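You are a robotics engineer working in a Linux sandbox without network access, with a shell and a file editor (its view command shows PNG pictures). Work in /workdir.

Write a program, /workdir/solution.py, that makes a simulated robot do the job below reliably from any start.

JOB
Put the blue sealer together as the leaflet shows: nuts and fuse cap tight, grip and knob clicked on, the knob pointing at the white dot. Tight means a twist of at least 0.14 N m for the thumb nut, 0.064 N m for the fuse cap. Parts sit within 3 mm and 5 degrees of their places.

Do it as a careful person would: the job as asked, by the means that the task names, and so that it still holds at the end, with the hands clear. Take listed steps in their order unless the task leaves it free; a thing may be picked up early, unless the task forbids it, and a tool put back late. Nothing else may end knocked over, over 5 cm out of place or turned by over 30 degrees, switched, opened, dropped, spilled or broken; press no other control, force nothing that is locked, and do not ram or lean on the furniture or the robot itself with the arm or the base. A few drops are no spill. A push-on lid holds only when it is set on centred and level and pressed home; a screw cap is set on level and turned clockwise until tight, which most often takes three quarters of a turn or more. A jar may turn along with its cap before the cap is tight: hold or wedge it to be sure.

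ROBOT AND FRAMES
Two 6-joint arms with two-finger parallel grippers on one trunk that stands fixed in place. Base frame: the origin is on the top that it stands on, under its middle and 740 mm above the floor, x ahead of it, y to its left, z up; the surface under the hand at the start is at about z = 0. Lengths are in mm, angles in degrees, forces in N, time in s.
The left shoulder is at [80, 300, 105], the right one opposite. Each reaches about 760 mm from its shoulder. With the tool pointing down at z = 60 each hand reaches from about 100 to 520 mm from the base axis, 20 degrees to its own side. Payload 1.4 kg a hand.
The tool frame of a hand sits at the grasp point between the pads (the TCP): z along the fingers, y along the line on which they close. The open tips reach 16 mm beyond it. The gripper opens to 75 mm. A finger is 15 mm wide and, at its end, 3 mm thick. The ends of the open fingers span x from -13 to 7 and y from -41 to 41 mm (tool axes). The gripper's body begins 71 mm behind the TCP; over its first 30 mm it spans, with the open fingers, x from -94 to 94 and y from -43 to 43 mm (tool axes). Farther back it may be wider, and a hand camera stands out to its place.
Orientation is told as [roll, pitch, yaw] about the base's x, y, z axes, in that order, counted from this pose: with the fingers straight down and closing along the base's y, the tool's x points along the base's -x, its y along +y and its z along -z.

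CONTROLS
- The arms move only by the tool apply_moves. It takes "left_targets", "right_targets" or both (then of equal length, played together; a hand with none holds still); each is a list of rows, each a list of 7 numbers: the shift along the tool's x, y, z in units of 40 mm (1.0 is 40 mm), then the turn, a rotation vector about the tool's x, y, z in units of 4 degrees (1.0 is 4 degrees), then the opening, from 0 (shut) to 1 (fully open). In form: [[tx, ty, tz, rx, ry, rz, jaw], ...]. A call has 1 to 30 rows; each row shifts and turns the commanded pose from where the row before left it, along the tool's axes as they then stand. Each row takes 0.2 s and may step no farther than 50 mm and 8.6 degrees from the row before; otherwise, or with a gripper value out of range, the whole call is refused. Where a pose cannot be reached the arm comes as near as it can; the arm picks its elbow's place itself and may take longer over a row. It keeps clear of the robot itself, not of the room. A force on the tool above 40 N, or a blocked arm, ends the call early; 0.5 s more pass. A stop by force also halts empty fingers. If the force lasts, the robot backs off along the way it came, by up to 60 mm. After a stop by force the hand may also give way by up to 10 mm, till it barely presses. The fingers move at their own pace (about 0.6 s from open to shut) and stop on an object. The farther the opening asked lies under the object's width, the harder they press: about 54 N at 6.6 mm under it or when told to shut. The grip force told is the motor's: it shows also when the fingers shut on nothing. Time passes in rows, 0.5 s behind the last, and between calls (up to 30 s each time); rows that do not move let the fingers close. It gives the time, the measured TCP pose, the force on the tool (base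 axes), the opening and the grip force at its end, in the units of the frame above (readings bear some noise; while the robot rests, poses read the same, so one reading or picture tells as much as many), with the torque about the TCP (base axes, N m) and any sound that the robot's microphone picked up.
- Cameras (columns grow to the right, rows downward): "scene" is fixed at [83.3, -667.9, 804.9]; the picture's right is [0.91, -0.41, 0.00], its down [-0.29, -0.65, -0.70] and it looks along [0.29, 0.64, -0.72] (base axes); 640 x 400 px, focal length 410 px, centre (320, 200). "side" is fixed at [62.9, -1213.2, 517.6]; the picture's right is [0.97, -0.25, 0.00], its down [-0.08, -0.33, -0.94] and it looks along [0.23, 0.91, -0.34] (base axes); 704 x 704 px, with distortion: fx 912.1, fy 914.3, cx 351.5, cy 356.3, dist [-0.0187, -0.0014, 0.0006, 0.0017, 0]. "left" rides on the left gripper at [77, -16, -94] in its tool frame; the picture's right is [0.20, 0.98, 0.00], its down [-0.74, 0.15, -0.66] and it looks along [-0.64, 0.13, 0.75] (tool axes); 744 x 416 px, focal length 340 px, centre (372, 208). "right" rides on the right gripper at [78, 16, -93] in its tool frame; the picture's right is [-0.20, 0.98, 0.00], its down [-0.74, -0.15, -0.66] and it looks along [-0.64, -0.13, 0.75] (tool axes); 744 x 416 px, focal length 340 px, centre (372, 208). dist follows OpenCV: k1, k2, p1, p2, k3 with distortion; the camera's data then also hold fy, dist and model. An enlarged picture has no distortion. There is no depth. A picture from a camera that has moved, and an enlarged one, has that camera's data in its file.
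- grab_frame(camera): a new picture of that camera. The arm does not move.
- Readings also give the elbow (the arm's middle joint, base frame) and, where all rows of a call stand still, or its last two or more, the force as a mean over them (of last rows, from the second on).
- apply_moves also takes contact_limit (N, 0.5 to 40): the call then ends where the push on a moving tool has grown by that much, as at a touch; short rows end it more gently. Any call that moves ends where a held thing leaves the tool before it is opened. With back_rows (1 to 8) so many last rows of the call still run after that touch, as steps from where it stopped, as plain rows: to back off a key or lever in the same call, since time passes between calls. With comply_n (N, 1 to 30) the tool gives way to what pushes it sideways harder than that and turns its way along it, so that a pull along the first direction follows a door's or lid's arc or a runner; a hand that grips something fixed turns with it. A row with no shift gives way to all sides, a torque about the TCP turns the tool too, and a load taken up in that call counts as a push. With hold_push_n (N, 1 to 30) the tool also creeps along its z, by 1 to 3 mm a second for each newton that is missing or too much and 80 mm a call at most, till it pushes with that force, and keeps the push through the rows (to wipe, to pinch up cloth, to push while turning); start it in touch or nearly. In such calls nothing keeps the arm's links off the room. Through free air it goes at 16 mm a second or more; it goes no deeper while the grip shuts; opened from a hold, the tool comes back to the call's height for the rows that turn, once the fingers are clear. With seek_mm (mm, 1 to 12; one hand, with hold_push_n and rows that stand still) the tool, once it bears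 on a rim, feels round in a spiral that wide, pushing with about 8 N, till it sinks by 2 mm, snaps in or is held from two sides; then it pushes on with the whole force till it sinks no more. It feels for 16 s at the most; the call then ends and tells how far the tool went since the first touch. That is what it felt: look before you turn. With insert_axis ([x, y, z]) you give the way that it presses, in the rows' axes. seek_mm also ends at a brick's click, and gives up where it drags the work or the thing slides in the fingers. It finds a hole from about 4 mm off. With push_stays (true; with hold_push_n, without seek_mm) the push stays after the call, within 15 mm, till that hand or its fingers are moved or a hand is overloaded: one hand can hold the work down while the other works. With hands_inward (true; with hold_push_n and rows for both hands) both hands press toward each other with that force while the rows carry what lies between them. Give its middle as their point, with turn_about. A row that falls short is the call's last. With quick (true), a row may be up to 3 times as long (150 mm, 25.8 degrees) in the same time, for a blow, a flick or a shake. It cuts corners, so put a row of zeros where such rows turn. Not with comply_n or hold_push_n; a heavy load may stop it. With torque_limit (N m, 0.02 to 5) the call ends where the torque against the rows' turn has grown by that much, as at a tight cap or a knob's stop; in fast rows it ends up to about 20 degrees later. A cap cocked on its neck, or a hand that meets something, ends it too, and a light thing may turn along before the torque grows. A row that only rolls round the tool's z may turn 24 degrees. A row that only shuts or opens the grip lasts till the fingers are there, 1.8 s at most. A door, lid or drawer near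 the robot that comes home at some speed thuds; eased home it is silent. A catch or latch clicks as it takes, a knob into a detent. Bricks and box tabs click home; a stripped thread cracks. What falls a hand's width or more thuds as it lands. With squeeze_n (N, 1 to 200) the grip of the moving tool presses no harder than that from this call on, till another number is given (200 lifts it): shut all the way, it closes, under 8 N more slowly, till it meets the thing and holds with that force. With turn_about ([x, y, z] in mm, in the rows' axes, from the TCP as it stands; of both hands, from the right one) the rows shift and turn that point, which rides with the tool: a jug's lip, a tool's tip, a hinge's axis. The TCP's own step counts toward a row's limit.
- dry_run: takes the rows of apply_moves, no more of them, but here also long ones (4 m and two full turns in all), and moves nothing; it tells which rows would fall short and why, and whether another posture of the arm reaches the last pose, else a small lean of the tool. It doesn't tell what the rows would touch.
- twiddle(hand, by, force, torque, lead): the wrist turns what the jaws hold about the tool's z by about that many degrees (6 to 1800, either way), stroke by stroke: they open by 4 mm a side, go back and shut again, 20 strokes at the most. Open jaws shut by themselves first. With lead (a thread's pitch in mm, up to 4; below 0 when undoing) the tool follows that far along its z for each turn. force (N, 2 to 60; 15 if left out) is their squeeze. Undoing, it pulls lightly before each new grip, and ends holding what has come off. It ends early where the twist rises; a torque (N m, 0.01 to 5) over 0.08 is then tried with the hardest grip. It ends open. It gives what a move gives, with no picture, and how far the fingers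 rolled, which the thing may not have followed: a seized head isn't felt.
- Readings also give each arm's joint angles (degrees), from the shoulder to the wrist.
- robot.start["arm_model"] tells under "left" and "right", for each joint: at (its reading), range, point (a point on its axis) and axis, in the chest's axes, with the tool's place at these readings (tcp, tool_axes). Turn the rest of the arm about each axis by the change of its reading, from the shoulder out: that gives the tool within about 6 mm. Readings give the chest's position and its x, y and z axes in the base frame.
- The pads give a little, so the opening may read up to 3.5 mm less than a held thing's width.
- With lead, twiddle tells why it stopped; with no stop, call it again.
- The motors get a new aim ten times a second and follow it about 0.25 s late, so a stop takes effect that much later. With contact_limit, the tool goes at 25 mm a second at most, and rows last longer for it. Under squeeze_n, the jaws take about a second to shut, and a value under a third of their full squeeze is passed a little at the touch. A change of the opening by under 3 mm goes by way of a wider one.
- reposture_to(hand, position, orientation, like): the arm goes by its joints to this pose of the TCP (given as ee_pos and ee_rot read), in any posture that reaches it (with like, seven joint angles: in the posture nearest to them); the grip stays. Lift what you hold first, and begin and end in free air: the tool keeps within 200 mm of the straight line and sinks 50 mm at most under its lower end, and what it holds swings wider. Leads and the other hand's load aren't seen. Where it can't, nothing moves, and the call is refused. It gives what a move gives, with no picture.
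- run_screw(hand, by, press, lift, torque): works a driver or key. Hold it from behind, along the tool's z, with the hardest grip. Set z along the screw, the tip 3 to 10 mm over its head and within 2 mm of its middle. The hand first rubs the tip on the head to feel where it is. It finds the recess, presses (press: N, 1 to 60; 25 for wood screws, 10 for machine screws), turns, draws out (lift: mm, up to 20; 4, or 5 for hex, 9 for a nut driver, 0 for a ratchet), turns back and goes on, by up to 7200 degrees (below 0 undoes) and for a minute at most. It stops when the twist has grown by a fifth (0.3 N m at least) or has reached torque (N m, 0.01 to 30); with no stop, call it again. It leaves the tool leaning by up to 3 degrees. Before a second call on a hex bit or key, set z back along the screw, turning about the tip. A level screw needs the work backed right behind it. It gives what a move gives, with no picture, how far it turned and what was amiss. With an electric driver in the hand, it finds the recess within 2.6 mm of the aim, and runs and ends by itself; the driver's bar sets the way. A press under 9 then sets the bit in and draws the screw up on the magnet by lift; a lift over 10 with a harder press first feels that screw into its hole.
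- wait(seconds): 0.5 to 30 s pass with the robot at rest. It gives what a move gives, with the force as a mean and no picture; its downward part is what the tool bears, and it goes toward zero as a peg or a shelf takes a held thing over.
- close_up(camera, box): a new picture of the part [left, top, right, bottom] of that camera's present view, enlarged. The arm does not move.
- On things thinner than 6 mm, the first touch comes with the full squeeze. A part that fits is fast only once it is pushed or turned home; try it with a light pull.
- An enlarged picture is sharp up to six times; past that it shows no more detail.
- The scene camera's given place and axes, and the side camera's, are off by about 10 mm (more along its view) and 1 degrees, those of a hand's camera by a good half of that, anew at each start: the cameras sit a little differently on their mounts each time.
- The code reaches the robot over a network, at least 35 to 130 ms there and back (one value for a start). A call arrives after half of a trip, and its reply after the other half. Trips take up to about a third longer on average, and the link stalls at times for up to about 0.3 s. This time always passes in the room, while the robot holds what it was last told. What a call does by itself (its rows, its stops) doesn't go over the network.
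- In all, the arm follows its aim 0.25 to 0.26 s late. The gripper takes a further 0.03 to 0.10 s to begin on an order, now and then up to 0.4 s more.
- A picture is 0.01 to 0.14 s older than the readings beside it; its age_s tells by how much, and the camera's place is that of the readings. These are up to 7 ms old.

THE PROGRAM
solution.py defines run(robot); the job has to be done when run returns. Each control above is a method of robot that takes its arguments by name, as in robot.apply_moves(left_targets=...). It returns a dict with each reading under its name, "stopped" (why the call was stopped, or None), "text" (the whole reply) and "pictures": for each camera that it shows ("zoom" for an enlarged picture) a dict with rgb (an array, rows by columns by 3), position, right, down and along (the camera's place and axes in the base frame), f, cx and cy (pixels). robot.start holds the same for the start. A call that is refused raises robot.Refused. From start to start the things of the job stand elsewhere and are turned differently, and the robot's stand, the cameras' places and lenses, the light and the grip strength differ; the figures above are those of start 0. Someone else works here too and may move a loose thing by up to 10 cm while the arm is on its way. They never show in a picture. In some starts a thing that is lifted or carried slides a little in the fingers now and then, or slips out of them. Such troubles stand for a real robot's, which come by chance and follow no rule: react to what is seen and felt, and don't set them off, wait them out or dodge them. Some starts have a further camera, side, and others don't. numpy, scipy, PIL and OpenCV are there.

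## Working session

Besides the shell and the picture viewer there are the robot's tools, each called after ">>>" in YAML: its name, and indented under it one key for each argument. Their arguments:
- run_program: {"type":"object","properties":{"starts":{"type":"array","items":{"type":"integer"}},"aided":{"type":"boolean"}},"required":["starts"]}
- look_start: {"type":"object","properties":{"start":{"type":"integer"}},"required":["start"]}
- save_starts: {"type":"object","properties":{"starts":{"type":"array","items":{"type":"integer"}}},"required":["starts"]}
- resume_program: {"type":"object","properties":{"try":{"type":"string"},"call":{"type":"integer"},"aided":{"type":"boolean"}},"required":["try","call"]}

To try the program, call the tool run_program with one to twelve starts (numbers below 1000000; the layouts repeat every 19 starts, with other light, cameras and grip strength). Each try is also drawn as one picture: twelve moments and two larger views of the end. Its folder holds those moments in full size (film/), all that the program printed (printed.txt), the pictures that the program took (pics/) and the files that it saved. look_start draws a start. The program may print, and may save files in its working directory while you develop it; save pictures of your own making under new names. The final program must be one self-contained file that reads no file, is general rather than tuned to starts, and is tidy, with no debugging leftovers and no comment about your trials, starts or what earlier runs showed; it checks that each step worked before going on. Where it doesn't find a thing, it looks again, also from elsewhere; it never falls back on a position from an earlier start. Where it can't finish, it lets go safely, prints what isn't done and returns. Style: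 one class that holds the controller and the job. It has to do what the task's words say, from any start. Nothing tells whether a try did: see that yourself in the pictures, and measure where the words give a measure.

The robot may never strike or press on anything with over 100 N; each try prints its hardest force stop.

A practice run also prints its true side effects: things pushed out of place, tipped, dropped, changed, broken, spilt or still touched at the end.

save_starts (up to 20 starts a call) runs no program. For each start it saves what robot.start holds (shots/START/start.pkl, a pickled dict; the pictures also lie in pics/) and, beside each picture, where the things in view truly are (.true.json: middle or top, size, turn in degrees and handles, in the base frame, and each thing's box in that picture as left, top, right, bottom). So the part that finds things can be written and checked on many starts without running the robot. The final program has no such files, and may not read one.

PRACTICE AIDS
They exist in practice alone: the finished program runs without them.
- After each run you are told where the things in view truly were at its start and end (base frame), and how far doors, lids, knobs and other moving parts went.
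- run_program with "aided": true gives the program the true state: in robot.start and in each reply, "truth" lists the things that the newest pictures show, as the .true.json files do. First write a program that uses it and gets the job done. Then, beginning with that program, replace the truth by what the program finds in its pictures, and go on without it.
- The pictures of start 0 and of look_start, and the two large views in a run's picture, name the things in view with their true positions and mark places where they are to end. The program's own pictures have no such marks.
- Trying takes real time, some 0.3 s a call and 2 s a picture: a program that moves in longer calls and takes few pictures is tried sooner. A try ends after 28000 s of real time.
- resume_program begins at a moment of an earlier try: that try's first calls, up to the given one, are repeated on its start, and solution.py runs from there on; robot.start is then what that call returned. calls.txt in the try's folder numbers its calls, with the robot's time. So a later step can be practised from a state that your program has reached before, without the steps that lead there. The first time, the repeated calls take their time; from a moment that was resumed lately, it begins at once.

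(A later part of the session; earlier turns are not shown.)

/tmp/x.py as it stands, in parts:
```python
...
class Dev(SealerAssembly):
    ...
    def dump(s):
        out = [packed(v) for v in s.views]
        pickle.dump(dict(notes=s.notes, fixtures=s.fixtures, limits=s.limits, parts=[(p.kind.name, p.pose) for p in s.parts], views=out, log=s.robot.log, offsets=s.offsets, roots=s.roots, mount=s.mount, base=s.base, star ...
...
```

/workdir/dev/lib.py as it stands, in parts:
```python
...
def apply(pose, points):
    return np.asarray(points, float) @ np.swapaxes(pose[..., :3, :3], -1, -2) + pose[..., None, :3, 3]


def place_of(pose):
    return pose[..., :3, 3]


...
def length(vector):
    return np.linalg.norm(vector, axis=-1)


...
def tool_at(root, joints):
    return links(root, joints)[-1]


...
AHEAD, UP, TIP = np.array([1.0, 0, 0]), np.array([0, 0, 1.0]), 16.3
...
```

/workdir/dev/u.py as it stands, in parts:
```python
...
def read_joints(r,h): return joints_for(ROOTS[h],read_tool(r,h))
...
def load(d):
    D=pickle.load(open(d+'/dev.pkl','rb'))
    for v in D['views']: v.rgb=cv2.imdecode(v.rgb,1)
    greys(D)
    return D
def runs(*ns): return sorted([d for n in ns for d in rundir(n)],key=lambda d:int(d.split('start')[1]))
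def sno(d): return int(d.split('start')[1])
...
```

```bash
cd /workdir/dev; export OMP_NUM_THREADS=1; sed -n 276,302p ../src/d_job.py; cat harness.py; cat n.py; cat rebuild.py; cat sn.py
```

```text
        if not within.any():
            raise Setback("a pose is out of reach")
        return joints[within.argmax()]

    def lead(self, hand, postures, **options):
        """Leads the arm through postures, each joint aimed ahead by as much as sag and friction hold it back.
        Tells why it was stopped, if it was."""
        aims, trailing, heading = [], self.joints(hand), np.zeros(6)
        for posture in postures:
            moved = abs(posture - trailing) > 0.08
            heading, trailing = np.where(moved, np.sign(posture - trailing), heading), np.where(moved, posture, trailing)
            aims.append(posture + self.sag[hand] + FRICTION * heading - self.offsets[hand])
        return self.play(hand, tool_at(ROOTS[hand], np.clip(aims, LOWEST, HIGHEST)), **options)

    def steer(self, hand, postures, **options):
        stopped = self.lead(hand, postures, **options)
        if stopped:
            raise Setback(f"the {hand} arm was stopped: {stopped}")

    def glide(self, hand, *tools, pace=4.0):
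        """Moves the tool on straight lines through poses, by `pace` mm or degrees a row."""
        path = [self.tool(hand)]
        for tool in tools:
            step = step_between(path[-1], tool)
            count = int(max(length(step[:3]), length(step[3:])) / pace) + 1
            path += list(path[-1] @ nudge(np.outer(np.arange(1, count + 1) / count, step)))
        self.steer(hand, [self.posture(hand, tool) for tool in path[1:]])
import pickle, time, traceback
np.set_printoptions(precision=1, suppress=True, linewidth=170)
class Tap:
    def __init__(s, robot): s.robot = robot; s.start = robot.start; s.Refused = robot.Refused; s.n = 0; s.log = []; s.spent = {}
    def __getattr__(s, name):
        def f(**k):
            t = time.time(); r = getattr(s.robot, name)(**k); s.n += 1
            s.spent[name] = s.spent.get(name, 0) + time.time() - t
            s.log.append((name, k, {a: b for a, b in r.items() if a not in ('pictures',)}))
            return r
        return f
def packed(v):
    w = SimpleNamespace(**vars(v))
    if w.rgb.ndim == 3: w.rgb = cv2.imencode('.jpg', v.rgb, [cv2.IMWRITE_JPEG_QUALITY, 96, cv2.IMWRITE_JPEG_SAMPLING_FACTOR, cv2.IMWRITE_JPEG_SAMPLING_FACTOR_444])[1]
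    return w
class Dev(SealerAssembly):
    views = []; notes = []
    def look(s, *a, **k):
        v = super().look(*a, **k); s.views.append(v); v.n = s.robot.n
        if len(s.views) > 9 and not any(s.views[-9] is w for w in s.survey_views): s.views[-9] = packed(s.views[-9])
        return v
    def note(s, *w):
        s.notes.append((s.robot.n, s.reply['time'], *w))
        if w[0] == 'setback' and not w[1].startswith('Setback'): print(traceback.format_exc(-2)[-420:])
    def dump(s):
        out = [packed(v) for v in s.views]
        pickle.dump(dict(notes=s.notes, fixtures=s.fixtures, limits=s.limits, parts=[(p.kind.name, p.pose) for p in s.parts], views=out, log=s.robot.log, offsets=s.offsets, roots=s.roots, mount=s.mount, base=s.base, start={k: v for k, v in s.robot.start.items()}), open('dev.pkl', 'wb'))
SHARED = {k.name: k for k, _ in STEPS} | dict(BOARD=BOARD, LEAFLET=LEAFLET)
class Pk(pickle.Pickler):
    def persistent_id(s, o): return next((n for n, k in SHARED.items() if k is o), None)
class Un(pickle.Unpickler):
    def persistent_load(s, n): return SHARED[n]
def checkpoint(s, **more):
    d = {k: v for k, v in vars(s).items() if k not in ('robot', 'survey_views', 'parts', 'load')}
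    d['parts'] = [vars(p) for p in s.parts]; d['load'] = {h: None if p is None else s.parts.index(p) for h, p in s.load.items()}
    d['reply'] = {k: v for k, v in s.reply.items() if k != 'pictures'}
    Pk(open(f'state{s.robot.n}.pkl', 'wb')).dump((d, {**s.robot.start, 'pictures': {h: s.robot.start['pictures'][h] for h in SIDES}}, more, s.robot.n)); s.note('checkpoint', s.robot.n)
def restore(robot):
    import glob
    for f in sorted(glob.glob('/workdir/runs/*/state*.pkl'))[::-1]:
        d, start, more, n = Un(open(f, 'rb')).load()
        if all(abs(np.subtract(d['reply'][h + '_ee_pos'], robot.start[h + '_ee_pos'])).max() < 6 for h in SIDES) and abs(d['reply']['time'] - robot.start['time']) < 20: break
    else: raise SystemError('no state')
    tap = Tap(robot); tap.start = start; tap.n = n; s = Dev(tap); vars(s).update(d); s.parts = [Part(**p) for p in d['parts']]
    s.load = {h: None if i is None else s.parts[i] for h, i in d['load'].items()}; s.more = more; s.reply = robot.start; return s
def run(robot):
    s = restore(robot) if robot.start['time'] > 1 else Dev(Tap(robot)); t = time.time()
    try: experiment(s)
    except Exception: traceback.print_exc()
    print('sim', round(s.reply['time']), 'cpu', round(time.process_time()), 'real', round(time.time() - t), {k: round(v) for k, v in s.robot.spent.items()}, 'calls', s.robot.n)
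    s.dump()
def cached(s):
    import glob
    for f in sorted(glob.glob('/workdir/dev/cache/*.pkl')):
        D = pickle.load(open(f, 'rb'))
        if D['key'] == list(s.robot.start['left_ee_pos']) + list(s.robot.start['right_ee_pos']): break
    else:
        s.number = -1; s.calibrate(); s.survey(); return
    s.number = int(f.split('/')[-1][:-4])
    for hand in SIDES: s.play(hand, [shift(z=25) @ s.aim[hand]]); s.park(hand)
    s.offsets, s.mount, s.roots, s.base, s.limits = D['offsets'], D['mount'], D['roots'], D['base'], D['limits']; s.limits[0, 2] = 0
    s.fixtures = [({2: LEAFLET, 6: BOARD}[n], p) for n, p in D['fixtures']]; s.first_mount = dict(s.mount)
    for p, (n, pose) in zip(s.parts, D['parts']): p.pose = pose
    s.first_places = [(p.kind, p.middle()) for p in s.parts if p.pose is not None]; s.sweep(s.survey_views, s.work_area(), 3)
from u import *
np.set_printoptions(precision=1)
def notes(D,a=0,b=1e9,skip=()):
    arr=[]
    for n in D['notes']:
        if not a<=n[0]<=b or n[2] in skip or n[2] in KINDS: continue
        if n[2]=='arrive':
            if n[3]==0: arr.append('|')
            arr.append(f'{n[4]:.1f}');continue
        if arr: print('   arr',' '.join(arr));arr=[]
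        if n[2]=='misses': print('    miss',np.round(n[3:5],1),n[5]);continue
        if n[2]=='table' and n[3] is None: continue
        print(n[0],round(n[1]),*[(round(float(x),2) if isinstance(x,float) else [round(float(y),2) for y in x] if isinstance(x,list) else x) for x in n[2:] if not(isinstance(x,np.ndarray) and x.ndim>1 or isinstance(x,list) and isinstance(x[0],int) or x is None)])
KINDS={k.name:k for k,_ in STEPS}
def pic(D,n,scale=1,which=(1,3)):
    V={v.n:v for v in D['views']};poses=[x for x in n[4:] if isinstance(x,np.ndarray) and x.ndim==2]
    if n[2]=='before': return [overlay(V[n[6]],[(KINDS[n[3]].bodies,poses[0])],scale)]
    return [overlay(V[k],[(BASE,poses[1]),(KINDS[n[3]].bodies,poses[0])],scale) for j,k in enumerate(n[6]) if j in which]
def span(D,name,k=0):
    ends=[0]+[n[0] for n in D['notes'] if n[2]=='done'];names=[n[3] for n in D['notes'] if n[2]=='done']
    i=[j for j,x in enumerate(names) if name in x][k];return ends[i]+1,ends[i+1]
def get(r,i): return load(f'/tmp/fake{i}') if r==0 else load([d for d in runs(r) if sno(d)==i][0])
def show(D,ns,name='s',scale=1,cols=2,which=(1,3)):
    sheet([im for n in D['notes'] if n[2] in('load','inspect','before') and n[0] in ns for im in pic(D,n,1,which)],cols,name,scale)

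def calls(D,a,b,off=0):
    for i,(name,k,r) in enumerate(D['log'],1+off):
        if a<=i<=b and name=='apply_moves':
            h='left' if 'left_targets' in k else 'right'
            print(i,h[0],len(k[h+'_targets']),r['time'],r[h+'_ee_pos'],r[h+'_ee_rot'],r[h+'_wrist_force'],r[h+'_grip_width'],r[h+'_grasp_force'],r.get('heard') or '',(r['stopped'] or '')[:70],[x for x in r if 'reach' in x] or '')
if __name__=='__main__':
    D=get(int(sys.argv[1]),int(sys.argv[2]));A=sys.argv[3:]
    a,b=(0,1e9) if not A else map(int,A[:2]) if A[0].isdigit() else span(D,A[0],int((A+[0])[1]));notes(D,a,b,('base',))
"""a controller in the state of a run's end of survey (from dev.pkl), for offline searches"""
from n import *
class R:
    class Refused(Exception): pass
def rebuilt(D):
    r=R();r.start=D['start'];s=SealerAssembly(r)
    s.offsets,s.roots,s.mount,s.base,s.limits=D['offsets'],D['roots'],D['mount'],D['base'],D['limits'].copy()
    s.fixtures=[({2:LEAFLET,6:BOARD}[len(b)],p) for b,p in D['fixtures']]
    return s
def survey_views(D):
    end=min(n[0] for n in D['notes'] if n[2]=='examined')-2
    views=[v for v in D['views'] if v.n<end and v.focal<400 and len(v.blockers)]
    for v in views:
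        if v.rgb.ndim==1: v.rgb=cv2.imdecode(v.rgb,1)
    return views
from n import *
D=get(int(sys.argv[1]),int(sys.argv[2]));name=sys.argv[3];k=int(sys.argv[4]) if len(sys.argv)>4 else 0
ends=[0]+[n[0] for n in D['notes'] if n[2]=='done']+[10**6];names=[n[3] for n in D['notes'] if n[2]=='done']+[name]
i=[j for j,x in enumerate(names) if x.endswith(name)][k];on=len(sys.argv)>5
for n in D['notes']:
    if not ends[i]<n[0]<=ends[i+1]: continue
    on|=n[2] in('dropped','setback')
    if not on or n[2] not in('dropped','examined','plan','before','setback','gripped','drag'): continue
    t=''
    if n[2] in('examined','before'):
        p=n[6] if n[2]=='examined' else n[7]
        T=[t for t in D['log'][n[0]-1][2].get('truth') or [] if t['name']==n[3]]
        if T: t=min(T,key=lambda t:length(t['centre']-place_of(p)));t=f"TRUE {np.int32(t['centre'])} t{t.get('tilt')}"
    print(n[0],round(n[1]),n[2],*[(round(float(x),2) if isinstance(x,float) else [round(float(y),2) for y in x] if isinstance(x,list) else x[:3] if isinstance(x,np.ndarray) else x) for x in n[3 if n[2]=='setback' else 4:] if not(isinstance(x,np.ndarray) and x.ndim>1 or isinstance(x,list) and isinstance(x[0],int) or x is None)],t)
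```

```bash
cd /workdir/dev; export OMP_NUM_THREADS=1; python n.py 28 85 strip 0 | grep -v "arr\|miss" | cut -c1-190; echo ----; python n.py 28 85 strip 1 | grep -v "arr\|miss"| cut -c1-190; python sn.py 28 85 strip 0 a | cut -c1-200;  python sn.py 28 85 strip 1 a | cut -c1-200; cat u.py
```

```text
484 907 examined strip cover [0.82] [446.2 585.    8.8] [ 0. -0.  1.]
484 907 plan strip cover left 2.15 True False 1.0 False
486 914 before strip cover 0.86 [ 1.8  0.8  0.4  0.5 -0.7 -0.3] 486
490 921 table 1.29 0.07
494 927 gripped strip cover 24.3 [-1.7  0.5  0.6  0.5 -0.2  0.2]
495 928 lifted 19.56
502 937 load strip cover 0.54 [-1.   0.1  8.9 -0.1 -1.9 -0.2] [0.76, 0.71]
507 941 load strip cover 0.55 [ 0.   0.1 -0.  -0.1 -0.  -0.2] [0.79, 0.69]
512 944 load strip cover 0.53 [-0.   0.1  0.  -0.1 -0.  -0.2] [0.77, 0.72]
517 948 load strip cover 0.76 [ 0.   0.2  0.  -0.1  0.  -0.2] [0.9, 0.81]
522 952 load strip cover 0.84 [ 0.   0.2  0.  -0.   0.  -0.2] [0.9, 0.84]
527 955 load strip cover 0.83 [ 0.   0.2 -0.1 -0.  -0.  -0.2] [0.89, 0.83]
533 965 load strip cover 0.8 [-0.1  0.1  0.  -0.1 -0.1 -0.2] [0.92, 0.8]
539 975 load strip cover 0.83 [-0.   0.2 -0.  -0.  -0.1 -0.2] [0.91, 0.83]
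544 978 load strip cover 0.82 [ 0.   0.2 -0.  -0.  -0.  -0.2] [0.9, 0.82]
552 986 inspect strip cover 0.93 [-0.6 -0.4 -0.2  0.6  0.1  0.3] [0.97, 0.87]
552 986 done strip cover True
----
555 995 examined clamp strip [0.71] [441.3  81.2   4.7] [-0. -0.  1.]
555 995 plan clamp strip left 3.57 True False 1.0 False
557 998 before clamp strip 0.63 [ 0.4  1.   0.7  0.6 -0.3  0.2] 557
562 1006 table 1.39 -0.53
568 1015 gripped clamp strip 0.0 [-1.3 -0.5 -2.3 -0.1 -0.3  0.2]
568 1015 setback Setback('the clamp strip was not caught')
578 1036 examined clamp strip [0.67] [511.1  34.    4.4] [ 0. -0.  1.]
578 1036 checked clamp strip 0.82 0.72 0.0 [511.2  32.1   4. ] [511.1  34.    4.4]
580 1042 examined clamp strip [0.65] [511.9  33.8   5.7] [ 0. -0.  1.]
580 1042 plan clamp strip left 5.26 True False 0.99 False
582 1052 before clamp strip 0.58 [ 1.7 -0.1  0.3  0.5 -0.1 -0.6] 582
587 1060 table 2.47 0.86
592 1068 gripped clamp strip 0.0 [-1.7 -0.6 -2.5  0.  -0.2  0.2]
592 1068 setback Setback('the clamp strip was not caught')
602 1089 examined clamp strip [0.61] [514.6  32.9   4.2] [-0. -0.  1.]
602 1089 checked clamp strip 0.76 0.66 0.15 [514.6  33.7   4.1] [514.6  32.9   4.2]
605 1096 examined clamp strip [0.37] [533.2 -16.2   4.2] [-0. -0.  1.]
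605 1096 checked clamp strip 0.49 0.41 0.0 [533.4 -14.6   4. ] [533.2 -16.2   4.2]
608 1103 examined clamp strip [0.48] [495.   82.5   4.4] [-0. -0.  1.]
608 1103 checked clamp strip 0.48 0.48 0.0 [495.   83.1   4.1] [495.   82.5   4.4]
620 1134 guess clamp strip
620 1134 examined clamp strip [0.84] [515.3  33.2   4. ] [0. 0. 1.]
620 1134 checked clamp strip 0.78 0.84 0.15 [513.7  32.9   4.1] [515.3  33.2   4. ]
625 1150 guess clamp strip
625 1150 examined clamp strip [0.56] [532.5 -16.1   4. ] [0. 0. 1.]
625 1150 checked clamp strip 0.51 0.56 0.0 [533.4 -14.6   4. ] [532.5 -16.1   4. ]
630 1164 guess clamp strip
630 1164 examined clamp strip [0.4] [495.9  82.9   4. ] [0. 0. 1.]
630 1164 checked clamp strip 0.49 0.43 0.0 [495.   83.1   4.1] [495.9  82.9   4. ]
634 1180 guess clamp strip
634 1180 examined clamp strip [0.81] [514.2  33.7   4. ] [0. 0. 1.]
634 1180 plan clamp strip left 5.6 True False 0.98 False
636 1188 before clamp strip 0.77 [-8.  -4.6 -0.7 -0.2  0.9  0.1] 636
640 1194 table 2.28 -1.73
644 1200 gripped clamp strip 0.0 [-2.5  0.5 -3.1 -0.4 -0.2  0.3]
644 1200 setback Setback('the clamp strip was not caught')
655 1224 guess clamp strip
655 1224 examined clamp strip [0.49] [533.7 -16.    4. ] [0. 0. 1.]
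655 1224 checked clamp strip 0.53 0.5 0.0 [533.8 -14.8   4.1] [533.7 -16.    4. ]
660 1237 guess clamp strip
660 1237 examined clamp strip [0.41] [495.8  82.3   4. ] [0. 0. 1.]
660 1237 checked clamp strip 0.49 0.44 0.0 [495.7  84.6   4.1] [495.8  82.3   4. ]
664 1250 guess clamp strip
664 1250 examined clamp strip [0.84] [514.3  34.2   4. ] [0. 0. 1.]
664 1250 checked clamp strip 0.78 0.84 0.3 [514.7  36.    4.2] [514.3  34.2   4. ]
676 1283 guess clamp strip
676 1283 examined clamp strip [0.84] [515.7  33.6   4. ] [0. 0. 1.]
676 1283 plan clamp strip left 6.49 True False 0.94 False
678 1291 before clamp strip 0.79 [ 3.  -1.7  0.6  0.1 -1.6 -0.1] 678
682 1298 table 3.06 -1.21
686 1304 gripped clamp strip 0.1 [-4.9  1.4 -2.7 -0.8 -0.7  0.1]
686 1304 setback Setback('the clamp strip was not caught')
697 1329 guess clamp strip
697 1329 examined clamp strip [0.59] [537.  -16.2   4. ] [0. 0. 1.]
697 1329 checked clamp strip 0.54 0.59 0.0 [537.3 -14.3   4. ] [537.  -16.2   4. ]
702 1343 guess clamp strip
702 1343 examined clamp strip [0.82] [519.7  34.7   4. ] [0. 0. 1.]
702 1343 checked clamp strip 0.81 0.82 0.3 [519.8  34.4   4. ] [519.7  34.7   4. ]
706 1354 guess clamp strip
706 1354 examined clamp strip [0.42] [502.2  83.8   4. ] [0. 0. 1.]
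706 1354 checked clamp strip 0.41 0.42 0.0 [502.3  86.    4. ] [502.2  83.8   4. ]
718 1393 guess clamp strip
718 1393 examined clamp strip [0.44] [537.7 -14.1   4. ] [0. 0. 1.]
718 1393 drag clamp strip [537.7 -14.1   4. ] [-67.2  67.2   0. ]
720 1408 setback Setback('the right arm was stopped: out of reach')
726 1426 guess clamp strip
726 1426 examined clamp strip [0.48] [539.1 -15.1   4. ] [0. 0. 1.]
726 1426 plan clamp strip left 8.93 True False 0.87 False
728 1435 before clamp strip 0.42 [ 3.6 -2.1  0.2  0.   0.6  0.2] 728
735 1446 table 4.9 -0.45
741 1455 gripped clamp strip 18.7 [-1.2  1.4 -1.1 -0.3 -0.  -0.1]
742 1457 lifted 12.12
749 1468 load clamp strip 0.55 [-3.9  0.1  3.5  0.  -1.7  0.1] [0.55, 0.55]
755 1473 load clamp strip 0.59 [ 0.4 -0.  -0.7 -0.   0.1 -0.1] [0.6, 0.59]
760 1476 load clamp strip 0.45 [ 1.1 -0.1 -1.6 -0.2  0.6 -0.3] [0.58, 0.45]
769 1484 inspect clamp strip 0.68 [ 1.3 -0.9  0.7  0.4 -0.1  1.2] [0.55, 0.56]
769 1484 done clamp strip True
555 995 examined [0.71] [441.3  81.2   4.7] [-0. -0.  1.] TRUE [440  79   4] t0
555 995 plan left 3.57 True False 1.0 False 
557 998 before 0.63 [0.4 1.  0.7] 557 TRUE [440  79   4] t0
568 1015 gripped 0.0 [-1.3 -0.5 -2.3] 
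568 1015 setback Setback('the clamp strip was not caught') 
578 1036 examined [0.67] [511.1  34.    4.4] [ 0. -0.  1.] TRUE [509  33   4] t0
580 1042 examined [0.65] [511.9  33.8   5.7] [ 0. -0.  1.] TRUE [509  33   4] t0
580 1042 plan left 5.26 True False 0.99 False 
582 1052 before 0.58 [ 1.7 -0.1  0.3] 582 TRUE [509  33   4] t0
592 1068 gripped 0.0 [-1.7 -0.6 -2.5] 
592 1068 setback Setback('the clamp strip was not caught') 
602 1089 examined [0.61] [514.6  32.9   4.2] [-0. -0.  1.] TRUE [511  34   4] t0
605 1096 examined [0.37] [533.2 -16.2   4.2] [-0. -0.  1.] TRUE [511  34   4] t0
608 1103 examined [0.48] [495.   82.5   4.4] [-0. -0.  1.] TRUE [511  34   4] t0
620 1134 examined [0.84] [515.3  33.2   4. ] [0. 0. 1.] TRUE [511  34   4] t0
625 1150 examined [0.56] [532.5 -16.1   4. ] [0. 0. 1.] TRUE [511  34   4] t0
630 1164 examined [0.4] [495.9  82.9   4. ] [0. 0. 1.] TRUE [511  34   4] t0
634 1180 examined [0.81] [514.2  33.7   4. ] [0. 0. 1.] TRUE [511  34   4] t0
634 1180 plan left 5.6 True False 0.98 False 
636 1188 before 0.77 [-8.  -4.6 -0.7] 636 TRUE [511  34   4] t0
644 1200 gripped 0.0 [-2.5  0.5 -3.1] 
644 1200 setback Setback('the clamp strip was not caught') 
655 1224 examined [0.49] [533.7 -16.    4. ] [0. 0. 1.] TRUE [511  34   4] t0
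660 1237 examined [0.41] [495.8  82.3   4. ] [0. 0. 1.] TRUE [511  34   4] t0
664 1250 examined [0.84] [514.3  34.2   4. ] [0. 0. 1.] TRUE [511  34   4] t0
676 1283 examined [0.84] [515.7  33.6   4. ] [0. 0. 1.] TRUE [511  34   4] t0
676 1283 plan left 6.49 True False 0.94 False 
678 1291 before 0.79 [ 3.  -1.7  0.6] 678 TRUE [511  34   4] t0
686 1304 gripped 0.1 [-4.9  1.4 -2.7] 
686 1304 setback Setback('the clamp strip was not caught') 
697 1329 examined [0.59] [537.  -16.2   4. ] [0. 0. 1.] TRUE [516  35   4] t0
702 1343 examined [0.82] [519.7  34.7   4. ] [0. 0. 1.] TRUE [516  35   4] t0
706 1354 examined [0.42] [502.2  83.8   4. ] [0. 0. 1.] TRUE [516  35   4] t0
718 1393 examined [0.44] [537.7 -14.1   4. ] [0. 0. 1.] TRUE [516  35   4] t0
718 1393 drag [537.7 -14.1   4. ] [-67.2  67.2   0. ] 
720 1408 setback Setback('the right arm was stopped: out of reach') 
726 1426 examined [0.48] [539.1 -15.1   4. ] [0. 0. 1.] TRUE [516  35   4] t0
726 1426 plan left 8.93 True False 0.87 False 
728 1435 before 0.42 [ 3.6 -2.1  0.2] 728 TRUE [516  35   4] t0
741 1455 gripped 18.7 [-1.2  1.4 -1.1] 
772 1494 examined [0.43] [600.4  23.6   4.2] [ 0. -0.  1.] TRUE [593  27   4] t0
772 1494 drag [600.4  23.6   4.2] [-50.8  21.    0. ] 
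791 1538 examined [0.54] [586.3  32.8   4.4] [-0. -0.  1.] TRUE [583  33   4] t0
793 1541 examined [0.59] [586.1  32.7   4.9] [-0. -0.  1.] TRUE [583  33   4] t0
793 1541 drag [586.1  32.7   4.9] [-95.   0.   0.] 
813 1582 examined [0.4] [505.9  86.8   4.2] [-0. -0.  1.] TRUE [509  36   4] t0
816 1589 examined [0.5] [517.6 -16.3   4.1] [ 0. -0.  1.] TRUE [509  36   4] t0
819 1596 examined [0.46] [512.4  43.1   4.2] [ 0. -0.  1.] TRUE [509  36   4] t0
831 1625 examined [0.13] [199.1 283.   63.2] [0.  0.3 1. ] TRUE [408 314  56] t1
835 1635 examined [0.07] [278.9 245.9  86.6] [ 0.2  1.  -0.1] TRUE [408 314  56] t1
839 1644 examined [0.37] [506.4  88.6   4. ] [0. 0. 1.] TRUE [509  36   4] t0
855 1689 examined [0.72] [409.8 318.1  56.1] [-0.  0.  1.] TRUE [408 314  56] t1
859 1697 examined [0.59] [514.6  33.9   4. ] [0. 0. 1.] TRUE [509  36   4] t0
864 1710 examined [0.51] [518.6 -16.7   4. ] [0. 0. 1.] TRUE [509  36   4] t0
869 1728 examined [0.55] [520.  -18.2   4. ] [0. 0. 1.] TRUE [509  36   4] t0
869 1728 plan left 8.45 True False 0.87 False 
871 1738 before 0.38 [1.1 0.5 0.2] 871 TRUE [509  36   4] t0
881 1753 gripped 18.6 [ 0.4 -0.6  0.1] 
import glob,pickle,sys,time,json
import numpy as np,cv2
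from PIL import Image
from lib import *
from util import last,run as rundir,pics,sheet
np.set_printoptions(precision=2,suppress=True,linewidth=170)
def read_joints(r,h): return joints_for(ROOTS[h],read_tool(r,h))
def campose(p):
    u,_,v=np.linalg.svd(np.array([p['right'],p['down'],p['along']]).T)
    M=shift(*p['position']);M[:3,:3]=u@v;return M
def overlay(view,items,scale=1,gamma=0.7):
    im=(255*(view.rgb/255)**gamma).astype(np.uint8)
    if scale!=1: im=cv2.resize(im,None,fx=scale,fy=scale,interpolation=cv2.INTER_CUBIC)
    for bodies,pose in items:
        o=outline(view,bodies,pose)
        if not len(o.points): continue
        g,s,_=match(trace(o,3),pose,0.8)
        for p,w in zip(o.pixels,s):
            q=((p+.5)*scale-.5).round().astype(int)
            im[q[1]:q[1]+2,q[0]:q[0]+2]=(0,255,0) if w>.5 else (255,0,0)
    return im
def start(i): return pickle.load(open(f'/workdir/shots/{i}/start.pkl','rb'))
from scipy.spatial import cKDTree
def calibrate(make,par,free,groups,reach=(5,3,2.5),slack=(20,20,20,10,10,10),prior=2.0,show=True):
    """groups: list of [views,pose,guess]; make(par,key) with key=view.key (same within group unless split)"""
    par0=dict(par)
    for rc in reach:
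        cache={}
        def models(key):
            if key not in cache: cache[key]=[make(par,key)]+[make({**par,k:par[k]+0.1},key) for k in free]
            return cache[key]
        H=np.eye(len(free))/prior**2;b=np.array([par0[k]-par[k] for k in free])/prior**2;sc=[];keep=[]
        for g in groups:
            rows=[]
            for v in g[0]:
                model,*alts=models(getattr(v,'key',None))
                o=outline(v,model,g[1])
                if not len(o.points): continue
                gap,sure,ch=match(trace(o,int(rc*1.5+1)),g[1],rc/2.5);J=np.zeros((len(gap),len(free)));eye=place_of(inverse(g[1])@v.camera)
                for k,alt in enumerate(alts):
                    for i in np.unique(o.owner):
                        a,m=alt[i],model[i]
                        if a.planes.shape==m.planes.shape and np.allclose(a.planes,m.planes) and a.soft==m.soft: continue
                        sel=o.owner==i;P=edges_of(a,eye,v.focal,0.7)[0]
                        q=P[cKDTree(P).query(o.points[sel])[1]]
                        J[sel,k]=((project(v,apply(g[1],q))-o.pixels[sel])*o.normals[sel]).sum(1)/0.1
                rows.append((gap,sure*o.weights/4,ch,J,sure))
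            gap,w,ch,J,su=(np.concatenate(x) for x in zip(*rows));sc.append(su.mean())
            K=np.diag(1/np.square(slack));A=np.linalg.inv(ch.T*w@ch+K);Bm=J.T*w@ch;c=ch.T@(w*gap)-K@step_between(g[2],g[1])
            H+=J.T*w@J-Bm@A@Bm.T;b+=J.T@(w*gap)-Bm@A@c;keep.append((A,Bm,c))
        d=np.linalg.solve(H,b)
        for g,(A,Bm,c) in zip(groups,keep): g[1]=g[1]@nudge(A@(c-Bm.T@d))
        for k,x in zip(free,d): par[k]+=x
    sd=np.sqrt(np.diag(np.linalg.inv(H)))
    if show: print(' '.join(f'{k}={par[k]:.2f}({s:.2f})' for k,s in zip(free,sd)));print('scores',np.round(sc,2))
    return par
def greys(D):
    g={h:np.median(hue_of(LOGS[np.uint8(D['start']['pictures'][h]['rgb'])]),(0,1)) for h in SIDES}
    for v in D['views']: v.grey=g[v.hand]
def load(d):
    D=pickle.load(open(d+'/dev.pkl','rb'))
    for v in D['views']: v.rgb=cv2.imdecode(v.rgb,1)
    greys(D)
    return D
def runs(*ns): return sorted([d for n in ns for d in rundir(n)],key=lambda d:int(d.split('start')[1]))
def sno(d): return int(d.split('start')[1])
def truth(i):
    sys.path.insert(0,'/workdir');from truth_tab import things
    return things(i%19)
def true_base(i):
    t=[t for t in truth(i) if t['name']=='sealer base'][0];return shift(*t['centre'][:2])@turn(Z,t['yaw'])@shift(-20,24,50)
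def survey(i):
    d,off,mount,roots,base=pickle.load(open('/workdir/dev/cal.pkl','rb'))[i];D=load(d)
    class R: start=D['start']
    s=SealerAssembly(R);s.offsets,s.mount,s.roots,s.base=off,mount,roots,base;V=D['views'][4:]
    for v in V:
        L=links(roots[v.hand],v.read+off[v.hand]);v.camera=L[6]@mount[v.hand];v.blockers=[(hand_bodies(75),L[6],1.5),(LINK_BODIES[1],L[1],0)]+v.blockers[2:]
    return s,V
def mosaic(V,z=0,area=((0,800),(-600,900)),sc=1.5):
    xs,ys=np.arange(*area[0],sc)[::-1],np.arange(*area[1],sc)[::-1];cells=grid(xs,ys,[z]).reshape(len(xs),len(ys),3);A=0;W=1e-30
    for v in V:
        c=cells[::4,::4];d=place_of(v.camera)-c;w=in_sight(v,c.reshape(-1,3)).reshape(c.shape[:2])*(unit(d)[...,2].clip(0))**12
        w=cv2.resize(cv2.erode(w,np.ones((2,2))),(len(ys),len(xs)))[...,None];A=A+w*sample(v.rgb,project(v,cells));W=W+w
    return (A/W).astype(np.uint8)
def revive(d):
    D=load(d)
    class R: start=D['start']
    s=SealerAssembly(R);s.offsets,s.mount,s.roots,s.base,s.limits=D['offsets'],D['mount'],D['roots'],D['base'],D['limits'];s.first_mount=dict(s.mount)
    s.fixtures=[({2:LEAFLET,6:BOARD}.get(len(b),b),p) for b,p in D['fixtures']]
    for p,(n,pose) in zip(s.parts,D['parts']): p.pose=pose
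    return s,D
```

```bash
cd /workdir/dev; export OMP_NUM_THREADS=1; cat > z1.py <<'E'
from n import *
import pickle
rows=[]
for r in (24,25,26,28):
  for d in runs(r):
    try: D=pickle.load(open(d+'/dev.pkl','rb'))
    except Exception as e: continue
    N=D['notes']
    for i,n in enumerate(N):
        if n[2]=='gripped':
            tb=[m for m in N[max(0,i-12):i] if m[2]=='table']
            pl=[m for m in N[:i] if m[2]=='plan']
            bf=[m for m in N[:i] if m[2]=='before']
            if not tb or not pl or not bf: continue
            tb,pl,bf=tb[-1],pl[-1],bf[-1];h=pl[4]
            nx=[m for m in N[i+1:i+14] if m[2] in('load','setback')]
            ld=nx[0][5][2] if nx and nx[0][2]=='load' else np.nan
            f=D['log'][tb[0]-1][2][h+'_wrist_force'] if tb[0]-1<len(D['log']) else [0,0,0]
            p=place_of(bf[7]);reach=length((p-place_of(D['roots'][h]))[:2])
            rows.append((r,sno(d),n[0],n[3],n[4],n[5][:3],tb[3],tb[4],f[2],ld,reach,pl[8],p[2]))
pickle.dump(rows,open('/tmp/grips.pkl','wb'))
for x in rows:
    if x[3]=='clamp strip' and x[0]==28: print(*x[1:3],'w',x[4],x[5],'tab',None if x[6] is None else round(x[6],1),'bot',round(x[7],1),'F',x[8],'ld',round(x[9],1),'reach',round(x[10]),round(x[11],2))
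E
python z1.py
```

```text
57 586 w 18.7 [-0.4  0.1 -0.3] tab 0.9 bot 0.6 F 7.9 ld -0.8 reach 411 0.98
57 655 w 19.0 [1.  0.7 0.5] tab 2.2 bot 0.4 F 6.4 ld -0.7 reach 502 0.98
58 570 w 19.3 [1.  1.1 0.6] tab 0.8 bot 0.9 F 7.1 ld 0.2 reach 370 0.98
58 701 w 0.1 [-4.7  1.3 -2.9] tab 3.0 bot 0.6 F 4.6 ld nan reach 535 0.86
58 870 w 18.6 [-2.3  0.1 -0.1] tab 3.0 bot -0.8 F 7.0 ld nan reach 536 0.87
58 894 w 0.2 [0.2 0.4 1.1] tab 6.3 bot -0.1 F 13.1 ld nan reach 254 1.0
58 960 w 19.0 [-0.1  0.3 -0.3] tab -1.6 bot -0.2 F 9.0 ld -1.9 reach 242 1.0
60 555 w 19.3 [-1.8 -0.8  0.1] tab -1.7 bot -0.5 F 4.6 ld 0.0 reach 480 0.98
60 610 w 19.0 [ 1.  -0.3  1.2] tab -0.1 bot 0.8 F 2.9 ld 1.0 reach 570 0.94
61 599 w 19.0 [-0.3  0.2 -0.1] tab 3.4 bot 0.7 F 8.1 ld -0.4 reach 544 0.93
61 656 w 18.8 [-0.4  0.1 -0.3] tab 2.0 bot -0.2 F 7.2 ld -0.8 reach 392 0.98
63 587 w 18.7 [0.7 0.2 0.4] tab 0.2 bot 1.8 F 7.7 ld -3.2 reach 155 0.98
63 633 w 0.0 [-0.5 -1.5 -2.5] tab 6.4 bot -0.9 F 4.5 ld nan reach 531 0.98
63 664 w 0.0 [-0.4 -1.5 -1.7] tab 6.1 bot -1.1 F 3.4 ld nan reach 532 0.98
63 804 w 0.1 [-3.7  3.2 -2.1] tab None bot -1.1 F -0.8 ld nan reach 501 0.94
63 1020 w 18.5 [ 0.6 -1.3  2.4] tab -0.9 bot -0.3 F 4.0 ld -1.9 reach 526 0.94
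64 619 w 19.4 [-0.5 -0.9  1.2] tab 0.0 bot -0.5 F 6.7 ld 1.1 reach 368 0.99
64 678 w 19.1 [ 0.2 -0.3  1.2] tab 0.9 bot 0.3 F 6.2 ld -0.3 reach 457 0.98
68 552 w 19.1 [-0.6 -1.2 -0.4] tab -1.1 bot 0.7 F 4.5 ld -2.0 reach 472 0.98
68 661 w 18.6 [-2.6  0.1 -3.8] tab 0.8 bot -0.1 F 5.4 ld nan reach 606 0.87
68 684 w 19.1 [ 0.2  0.2 -0.2] tab -1.1 bot -0.2 F 6.2 ld -1.4 reach 282 1.0
69 550 w 18.9 [ 0.6 -0.2  1.5] tab 1.8 bot -2.0 F 4.3 ld 1.7 reach 494 0.98
69 617 w 0.0 [ 2.   0.2 -3.1] tab 10.5 bot -0.7 F 6.4 ld nan reach 562 0.98
69 635 w 18.7 [-0.1 -0.6 -1.2] tab -3.4 bot -0.4 F 4.3 ld nan reach 383 1.0
69 655 w 19.4 [0.  0.8 1.2] tab 1.0 bot 0.3 F 8.1 ld nan reach 396 1.0
69 680 w 19.3 [-0.3 -0.1  0.7] tab 0.8 bot -0.5 F 6.9 ld -1.1 reach 393 1.0
71 509 w 19.0 [0.6 1.  0.2] tab -0.7 bot 0.5 F 7.1 ld -0.4 reach 405 0.94
71 560 w 18.6 [ 2.4  0.4 -3.1] tab -0.4 bot 1.3 F 4.7 ld -1.1 reach 514 0.98
71 581 w 19.3 [ 0.4 -0.3 -1.3] tab -1.3 bot -0.0 F 5.5 ld -1.1 reach 408 1.0
73 591 w 19.3 [-0.5 -0.6  2.9] tab -0.9 bot 0.3 F 5.3 ld -1.3 reach 413 1.0
73 659 w 18.7 [ 0.3 -0.8 -1. ] tab -0.9 bot 0.9 F 6.3 ld -4.3 reach 482 1.0
75 586 w 18.9 [ 0.5 -1.1  0.6] tab 1.1 bot 0.9 F 7.0 ld -1.3 reach 428 1.0
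75 607 w 19.2 [ 0.2 -0.4  1.2] tab 4.1 bot -0.3 F 6.9 ld -1.3 reach 424 0.99
75 677 w 19.1 [-0.7  0.5  0.3] tab 0.6 bot 0.5 F 7.5 ld -0.6 reach 336 0.99
85 568 w 0.0 [-1.3 -0.5 -2.3] tab 1.4 bot -0.5 F 7.4 ld nan reach 452 1.0
85 592 w 0.0 [-1.7 -0.6 -2.5] tab 2.5 bot 0.9 F 4.0 ld nan reach 537 0.99
85 644 w 0.0 [-2.5  0.5 -3.1] tab 2.3 bot -1.7 F 4.5 ld nan reach 529 0.98
85 686 w 0.1 [-4.9  1.4 -2.7] tab 3.1 bot -1.2 F 9.1 ld nan reach 541 0.94
85 741 w 18.7 [-1.2  1.4 -1.1] tab 4.9 bot -0.4 F 4.9 ld 3.5 reach 586 0.87
85 881 w 18.6 [ 0.4 -0.6  0.1] tab 4.9 bot -0.6 F 5.5 ld 4.5 reach 572 0.87
```

```bash
cd /workdir/dev; export OMP_NUM_THREADS=1; cat > z2.py <<'E'
from n import *
import pickle
def jt(st,a,b):
    D=pickle.load(open([d for d in runs(28) if sno(d)==st][0]+'/dev.pkl','rb'))
    print('start',st)
    for i,(name,k,r) in enumerate(D['log'],1):
        if a<=i<=b and name=='apply_moves':
            h='left' if 'left_targets' in k else 'right'
            q=read_joints(r,h)+D['offsets'][h];T=tool_at(D['roots'][h],q)
            nn=[n for n in D['notes'] if n[0]==i and n[2] in('arrive','table')]
            print(i,len(k[h+'_targets']),'tip',apply(T,TIP*UP)[0],'q',q,r[h+'_wrist_force'],r[h+'_grip_width'],*[f'{n[2]} {n[4]:.1f} {n[5] if n[2]=="arrive" else n[3]}' for n in nn])
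jt(85,558,568);jt(85,637,644);jt(69,606,617);jt(63,622,633)
E
python z2.py
```

```text
start 85
558 4 tip [442.1  81.   24.3] q [-32.4  52.2 -40.9 -13.   -0.1 -30.1] [-0.5, 0.3, 1.0] 33.6
559 5 tip [443.   82.3  14.8] q [-32.2  52.5 -39.4 -14.6  -0.2 -30.1] [-1.6, 0.7, 1.1] 33.6 arrive 1.4 [-0.2  0.2 -0.1  0.1  0.2  0.1]
560 5 tip [442.4  80.1  14.6] q [-32.5  52.9 -40.  -14.3   0.1 -29.9] [0.3, -0.3, 0.8] 33.6 arrive 1.5 [-0.1  0.2  0.2 -0.1  0.1  0.1]
561 4 tip [442.1  81.4   5.3] q [-32.4  52.7 -37.5 -16.5  -0.1 -30.1] [1.0, -0.8, 0.1] 33.6
562 5 tip [442.9  80.7   1.9] q [-32.4  52.3 -36.  -18.1  -0.  -30.2] [-0.1, -1.6, 7.4] 33.6 table -0.5 1.3877162626428898
563 3 tip [440.8  82.8  23.4] q [-32.3  52.9 -42.  -11.8  -0.1 -30.1] [-1.8, 0.4, -0.8] 33.5
564 5 tip [440.4  81.6  12.4] q [-32.4  52.7 -39.2 -14.6  -0.1 -29.8] [2.3, -1.0, 0.4] 33.5 arrive 1.9 [-0.1  0.1  0.1 -0.   0.1  0. ]
565 5 tip [440.3  82.7  11.8] q [-32.3  52.3 -38.3 -15.1  -0.2 -30.1] [-0.2, -0.1, 0.5] 33.5 arrive 2.2 [-0.1  0.1 -0.2  0.2  0.2  0. ]
566 5 tip [441.7  82.2  15.1] q [-32.3  52.5 -39.3 -14.5   0.  -30. ] [-0.7, -0.3, 0.3] 33.5 arrive 0.3 [-0.1  0.1 -0.2  0.2  0.1  0. ]
567 4 tip [441.9  81.    9.2] q [-32.4  52.4 -37.9 -16.   -0.2 -30.1] [-1.6, 1.0, -0.1] 33.5
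568 1 tip [441.9  80.7   9.2] q [-32.4  52.3 -37.8 -16.1  -0.1 -30.1] [-1.2, 0.7, 0.4] 0.0
start 85
637 4 tip [486.7  95.3  21.7] q [-26.6  55.1 -46.5 -15.   -6.4 -42.1] [2.8, -1.5, 0.5] 34.0
638 5 tip [485.7  94.   11.2] q [-26.8  55.4 -44.5 -16.9  -6.3 -41.7] [-1.6, 0.3, -0.4] 34.0 arrive 1.0 [-0.   0.2 -0.6  0.3  0.  -0.1]
639 3 tip [486.3  91.1   4.8] q [-27.   55.9 -44.1 -17.8  -6.5 -41.8] [-0.3, 0.1, 1.1] 34.0
640 5 tip [487.   90.7   2.9] q [-27.   55.7 -43.3 -18.7  -6.5 -41.8] [1.7, -1.0, 4.5] 34.0 table -1.7 2.2753933981013894
641 4 tip [485.2  99.1  21.7] q [-26.3  54.7 -45.6 -14.9  -6.3 -42.5] [0.3, 0.3, -1.1] 34.0
642 5 tip [484.8  97.1  13.9] q [-26.4  54.5 -43.5 -17.   -6.7 -42.3] [-2.4, 0.8, -0.1] 34.0 arrive 1.3 [-0.1  0.1 -0.6  0.4  0.2 -0.1]
643 3 tip [486.1  94.4  12.1] q [-26.7  54.5 -43.1 -17.8  -6.4 -42.1] [1.4, 0.0, -0.4] 34.0
644 1 tip [486.4  94.8  11.8] q [-26.8  54.4 -42.9 -18.1  -6.2 -42.1] [0.8, -0.3, 0.7] 0.0
start 69
607 30 tip [ 404.  -125.9   68.8] q [-59.2  54.1 -52.7 -16.    8.3 -82.7] [1.9, -1.9, 1.0] 59.7
608 5 tip [ 382.8 -144.5   50. ] q [ -62.1   61.7  -63.4   -4.4    9.4 -114.1] [-0.9, 2.5, 0.3] 59.7
610 4 tip [ 383.9 -142.9   16.7] q [ -61.8   59.6  -52.   -12.7    8.9 -115.5] [1.4, -3.8, 1.4] 26.0
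611 5 tip [ 385.7 -144.2   12.1] q [ -61.6   58.4  -48.5  -15.9    8.8 -115.9] [-0.2, -1.0, 2.0] 26.0 arrive 1.3 [-0.1  0.5 -1.   1.   0.2  0.3]
612 4 tip [ 385.4 -144.3   11.8] q [ -61.7   58.7  -49.   -15.5    8.9 -115.6] [0.2, -1.5, 2.7] 26.0
613 8 tip [ 386.4 -145.4   12. ] q [ -61.8   57.4  -46.3  -17.9    9.2 -115.6] [-0.6, -2.9, 6.4] 26.1 table -0.7 10.525192225729459
614 3 tip [ 383.2 -141.5   29. ] q [ -61.8   58.8  -53.2  -11.     8.9 -115.7] [-1.5, 2.0, -1.0] 33.9
615 5 tip [ 385.4 -141.9   19.9] q [ -61.6   59.2  -52.   -12.5    9.  -115.7] [0.5, -0.5, 0.5] 33.9 arrive 0.9 [-0.1  0.4 -0.6  0.6  0.1  0.2]
616 4 tip [ 388.3 -142.4   14. ] q [ -61.4   59.8  -51.7  -13.5    9.1 -115.8] [0.1, -1.3, -0.1] 33.9
617 1 tip [ 388.3 -142.6   14.1] q [ -61.4   59.7  -51.5  -13.6    9.  -115.8] [0.8, -1.0, -0.3] 0.0
start 63
623 6 tip [ 561.4 -217.2   48.6] q [  8.2  60.5 -62.2  -5.   -8.5 -62.2] [-3.1, -0.7, -1.8] 60.1
625 4 tip [ 571.5 -219.3   25.2] q [  8.2  65.6 -66.7  -5.3  -9.5 -61.2] [0.6, -0.3, 0.4] 26.1
626 5 tip [ 567.8 -221.8    5.5] q [  8.2  65.3 -61.6  -8.3  -9.9 -61. ] [1.2, -0.8, 1.5] 26.1 arrive 3.2 [-0.2 -2.5  3.4 -1.7  0.6 -0.2]
627 5 tip [ 566.2 -221.    10.3] q [  8.   62.  -56.3 -11.1  -9.1 -61.4] [2.7, 1.0, 0.5] 26.1 arrive 1.1 [-0.1 -2.1  2.5 -1.2  0.5 -0.2]
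628 3 tip [ 568.5 -224.     6.1] q [  7.7  62.2 -55.7 -12.2  -9.1 -60.7] [-4.2, -1.0, -1.7] 26.1
629 5 tip [ 570.5 -223.1    7.7] q [  7.7  60.1 -52.  -15.1  -9.  -60.7] [1.4, 0.6, 4.5] 26.1 table -0.9 6.431334506677359
630 4 tip [ 563.8 -213.7   36.2] q [  8.8  60.6 -59.4  -7.7  -9.1 -62. ] [-2.3, -1.0, -1.3] 34.1
631 5 tip [ 562.3 -215.5   18. ] q [  8.7  60.9 -56.  -10.2  -9.4 -62.2] [1.8, 0.2, 0.6] 34.1 arrive 1.0 [-0.1 -1.9  2.1 -1.   0.5 -0.2]
632 3 tip [ 562.6 -216.7   13.2] q [  8.6  60.6 -54.3 -11.6  -9.3 -61.8] [-1.4, -0.9, -0.3] 34.1
633 1 tip [ 562.5 -216.8   13.3] q [  8.6  60.8 -54.6 -11.4  -9.3 -61.7] [-1.7, 0.2, -0.4] 0.0
```

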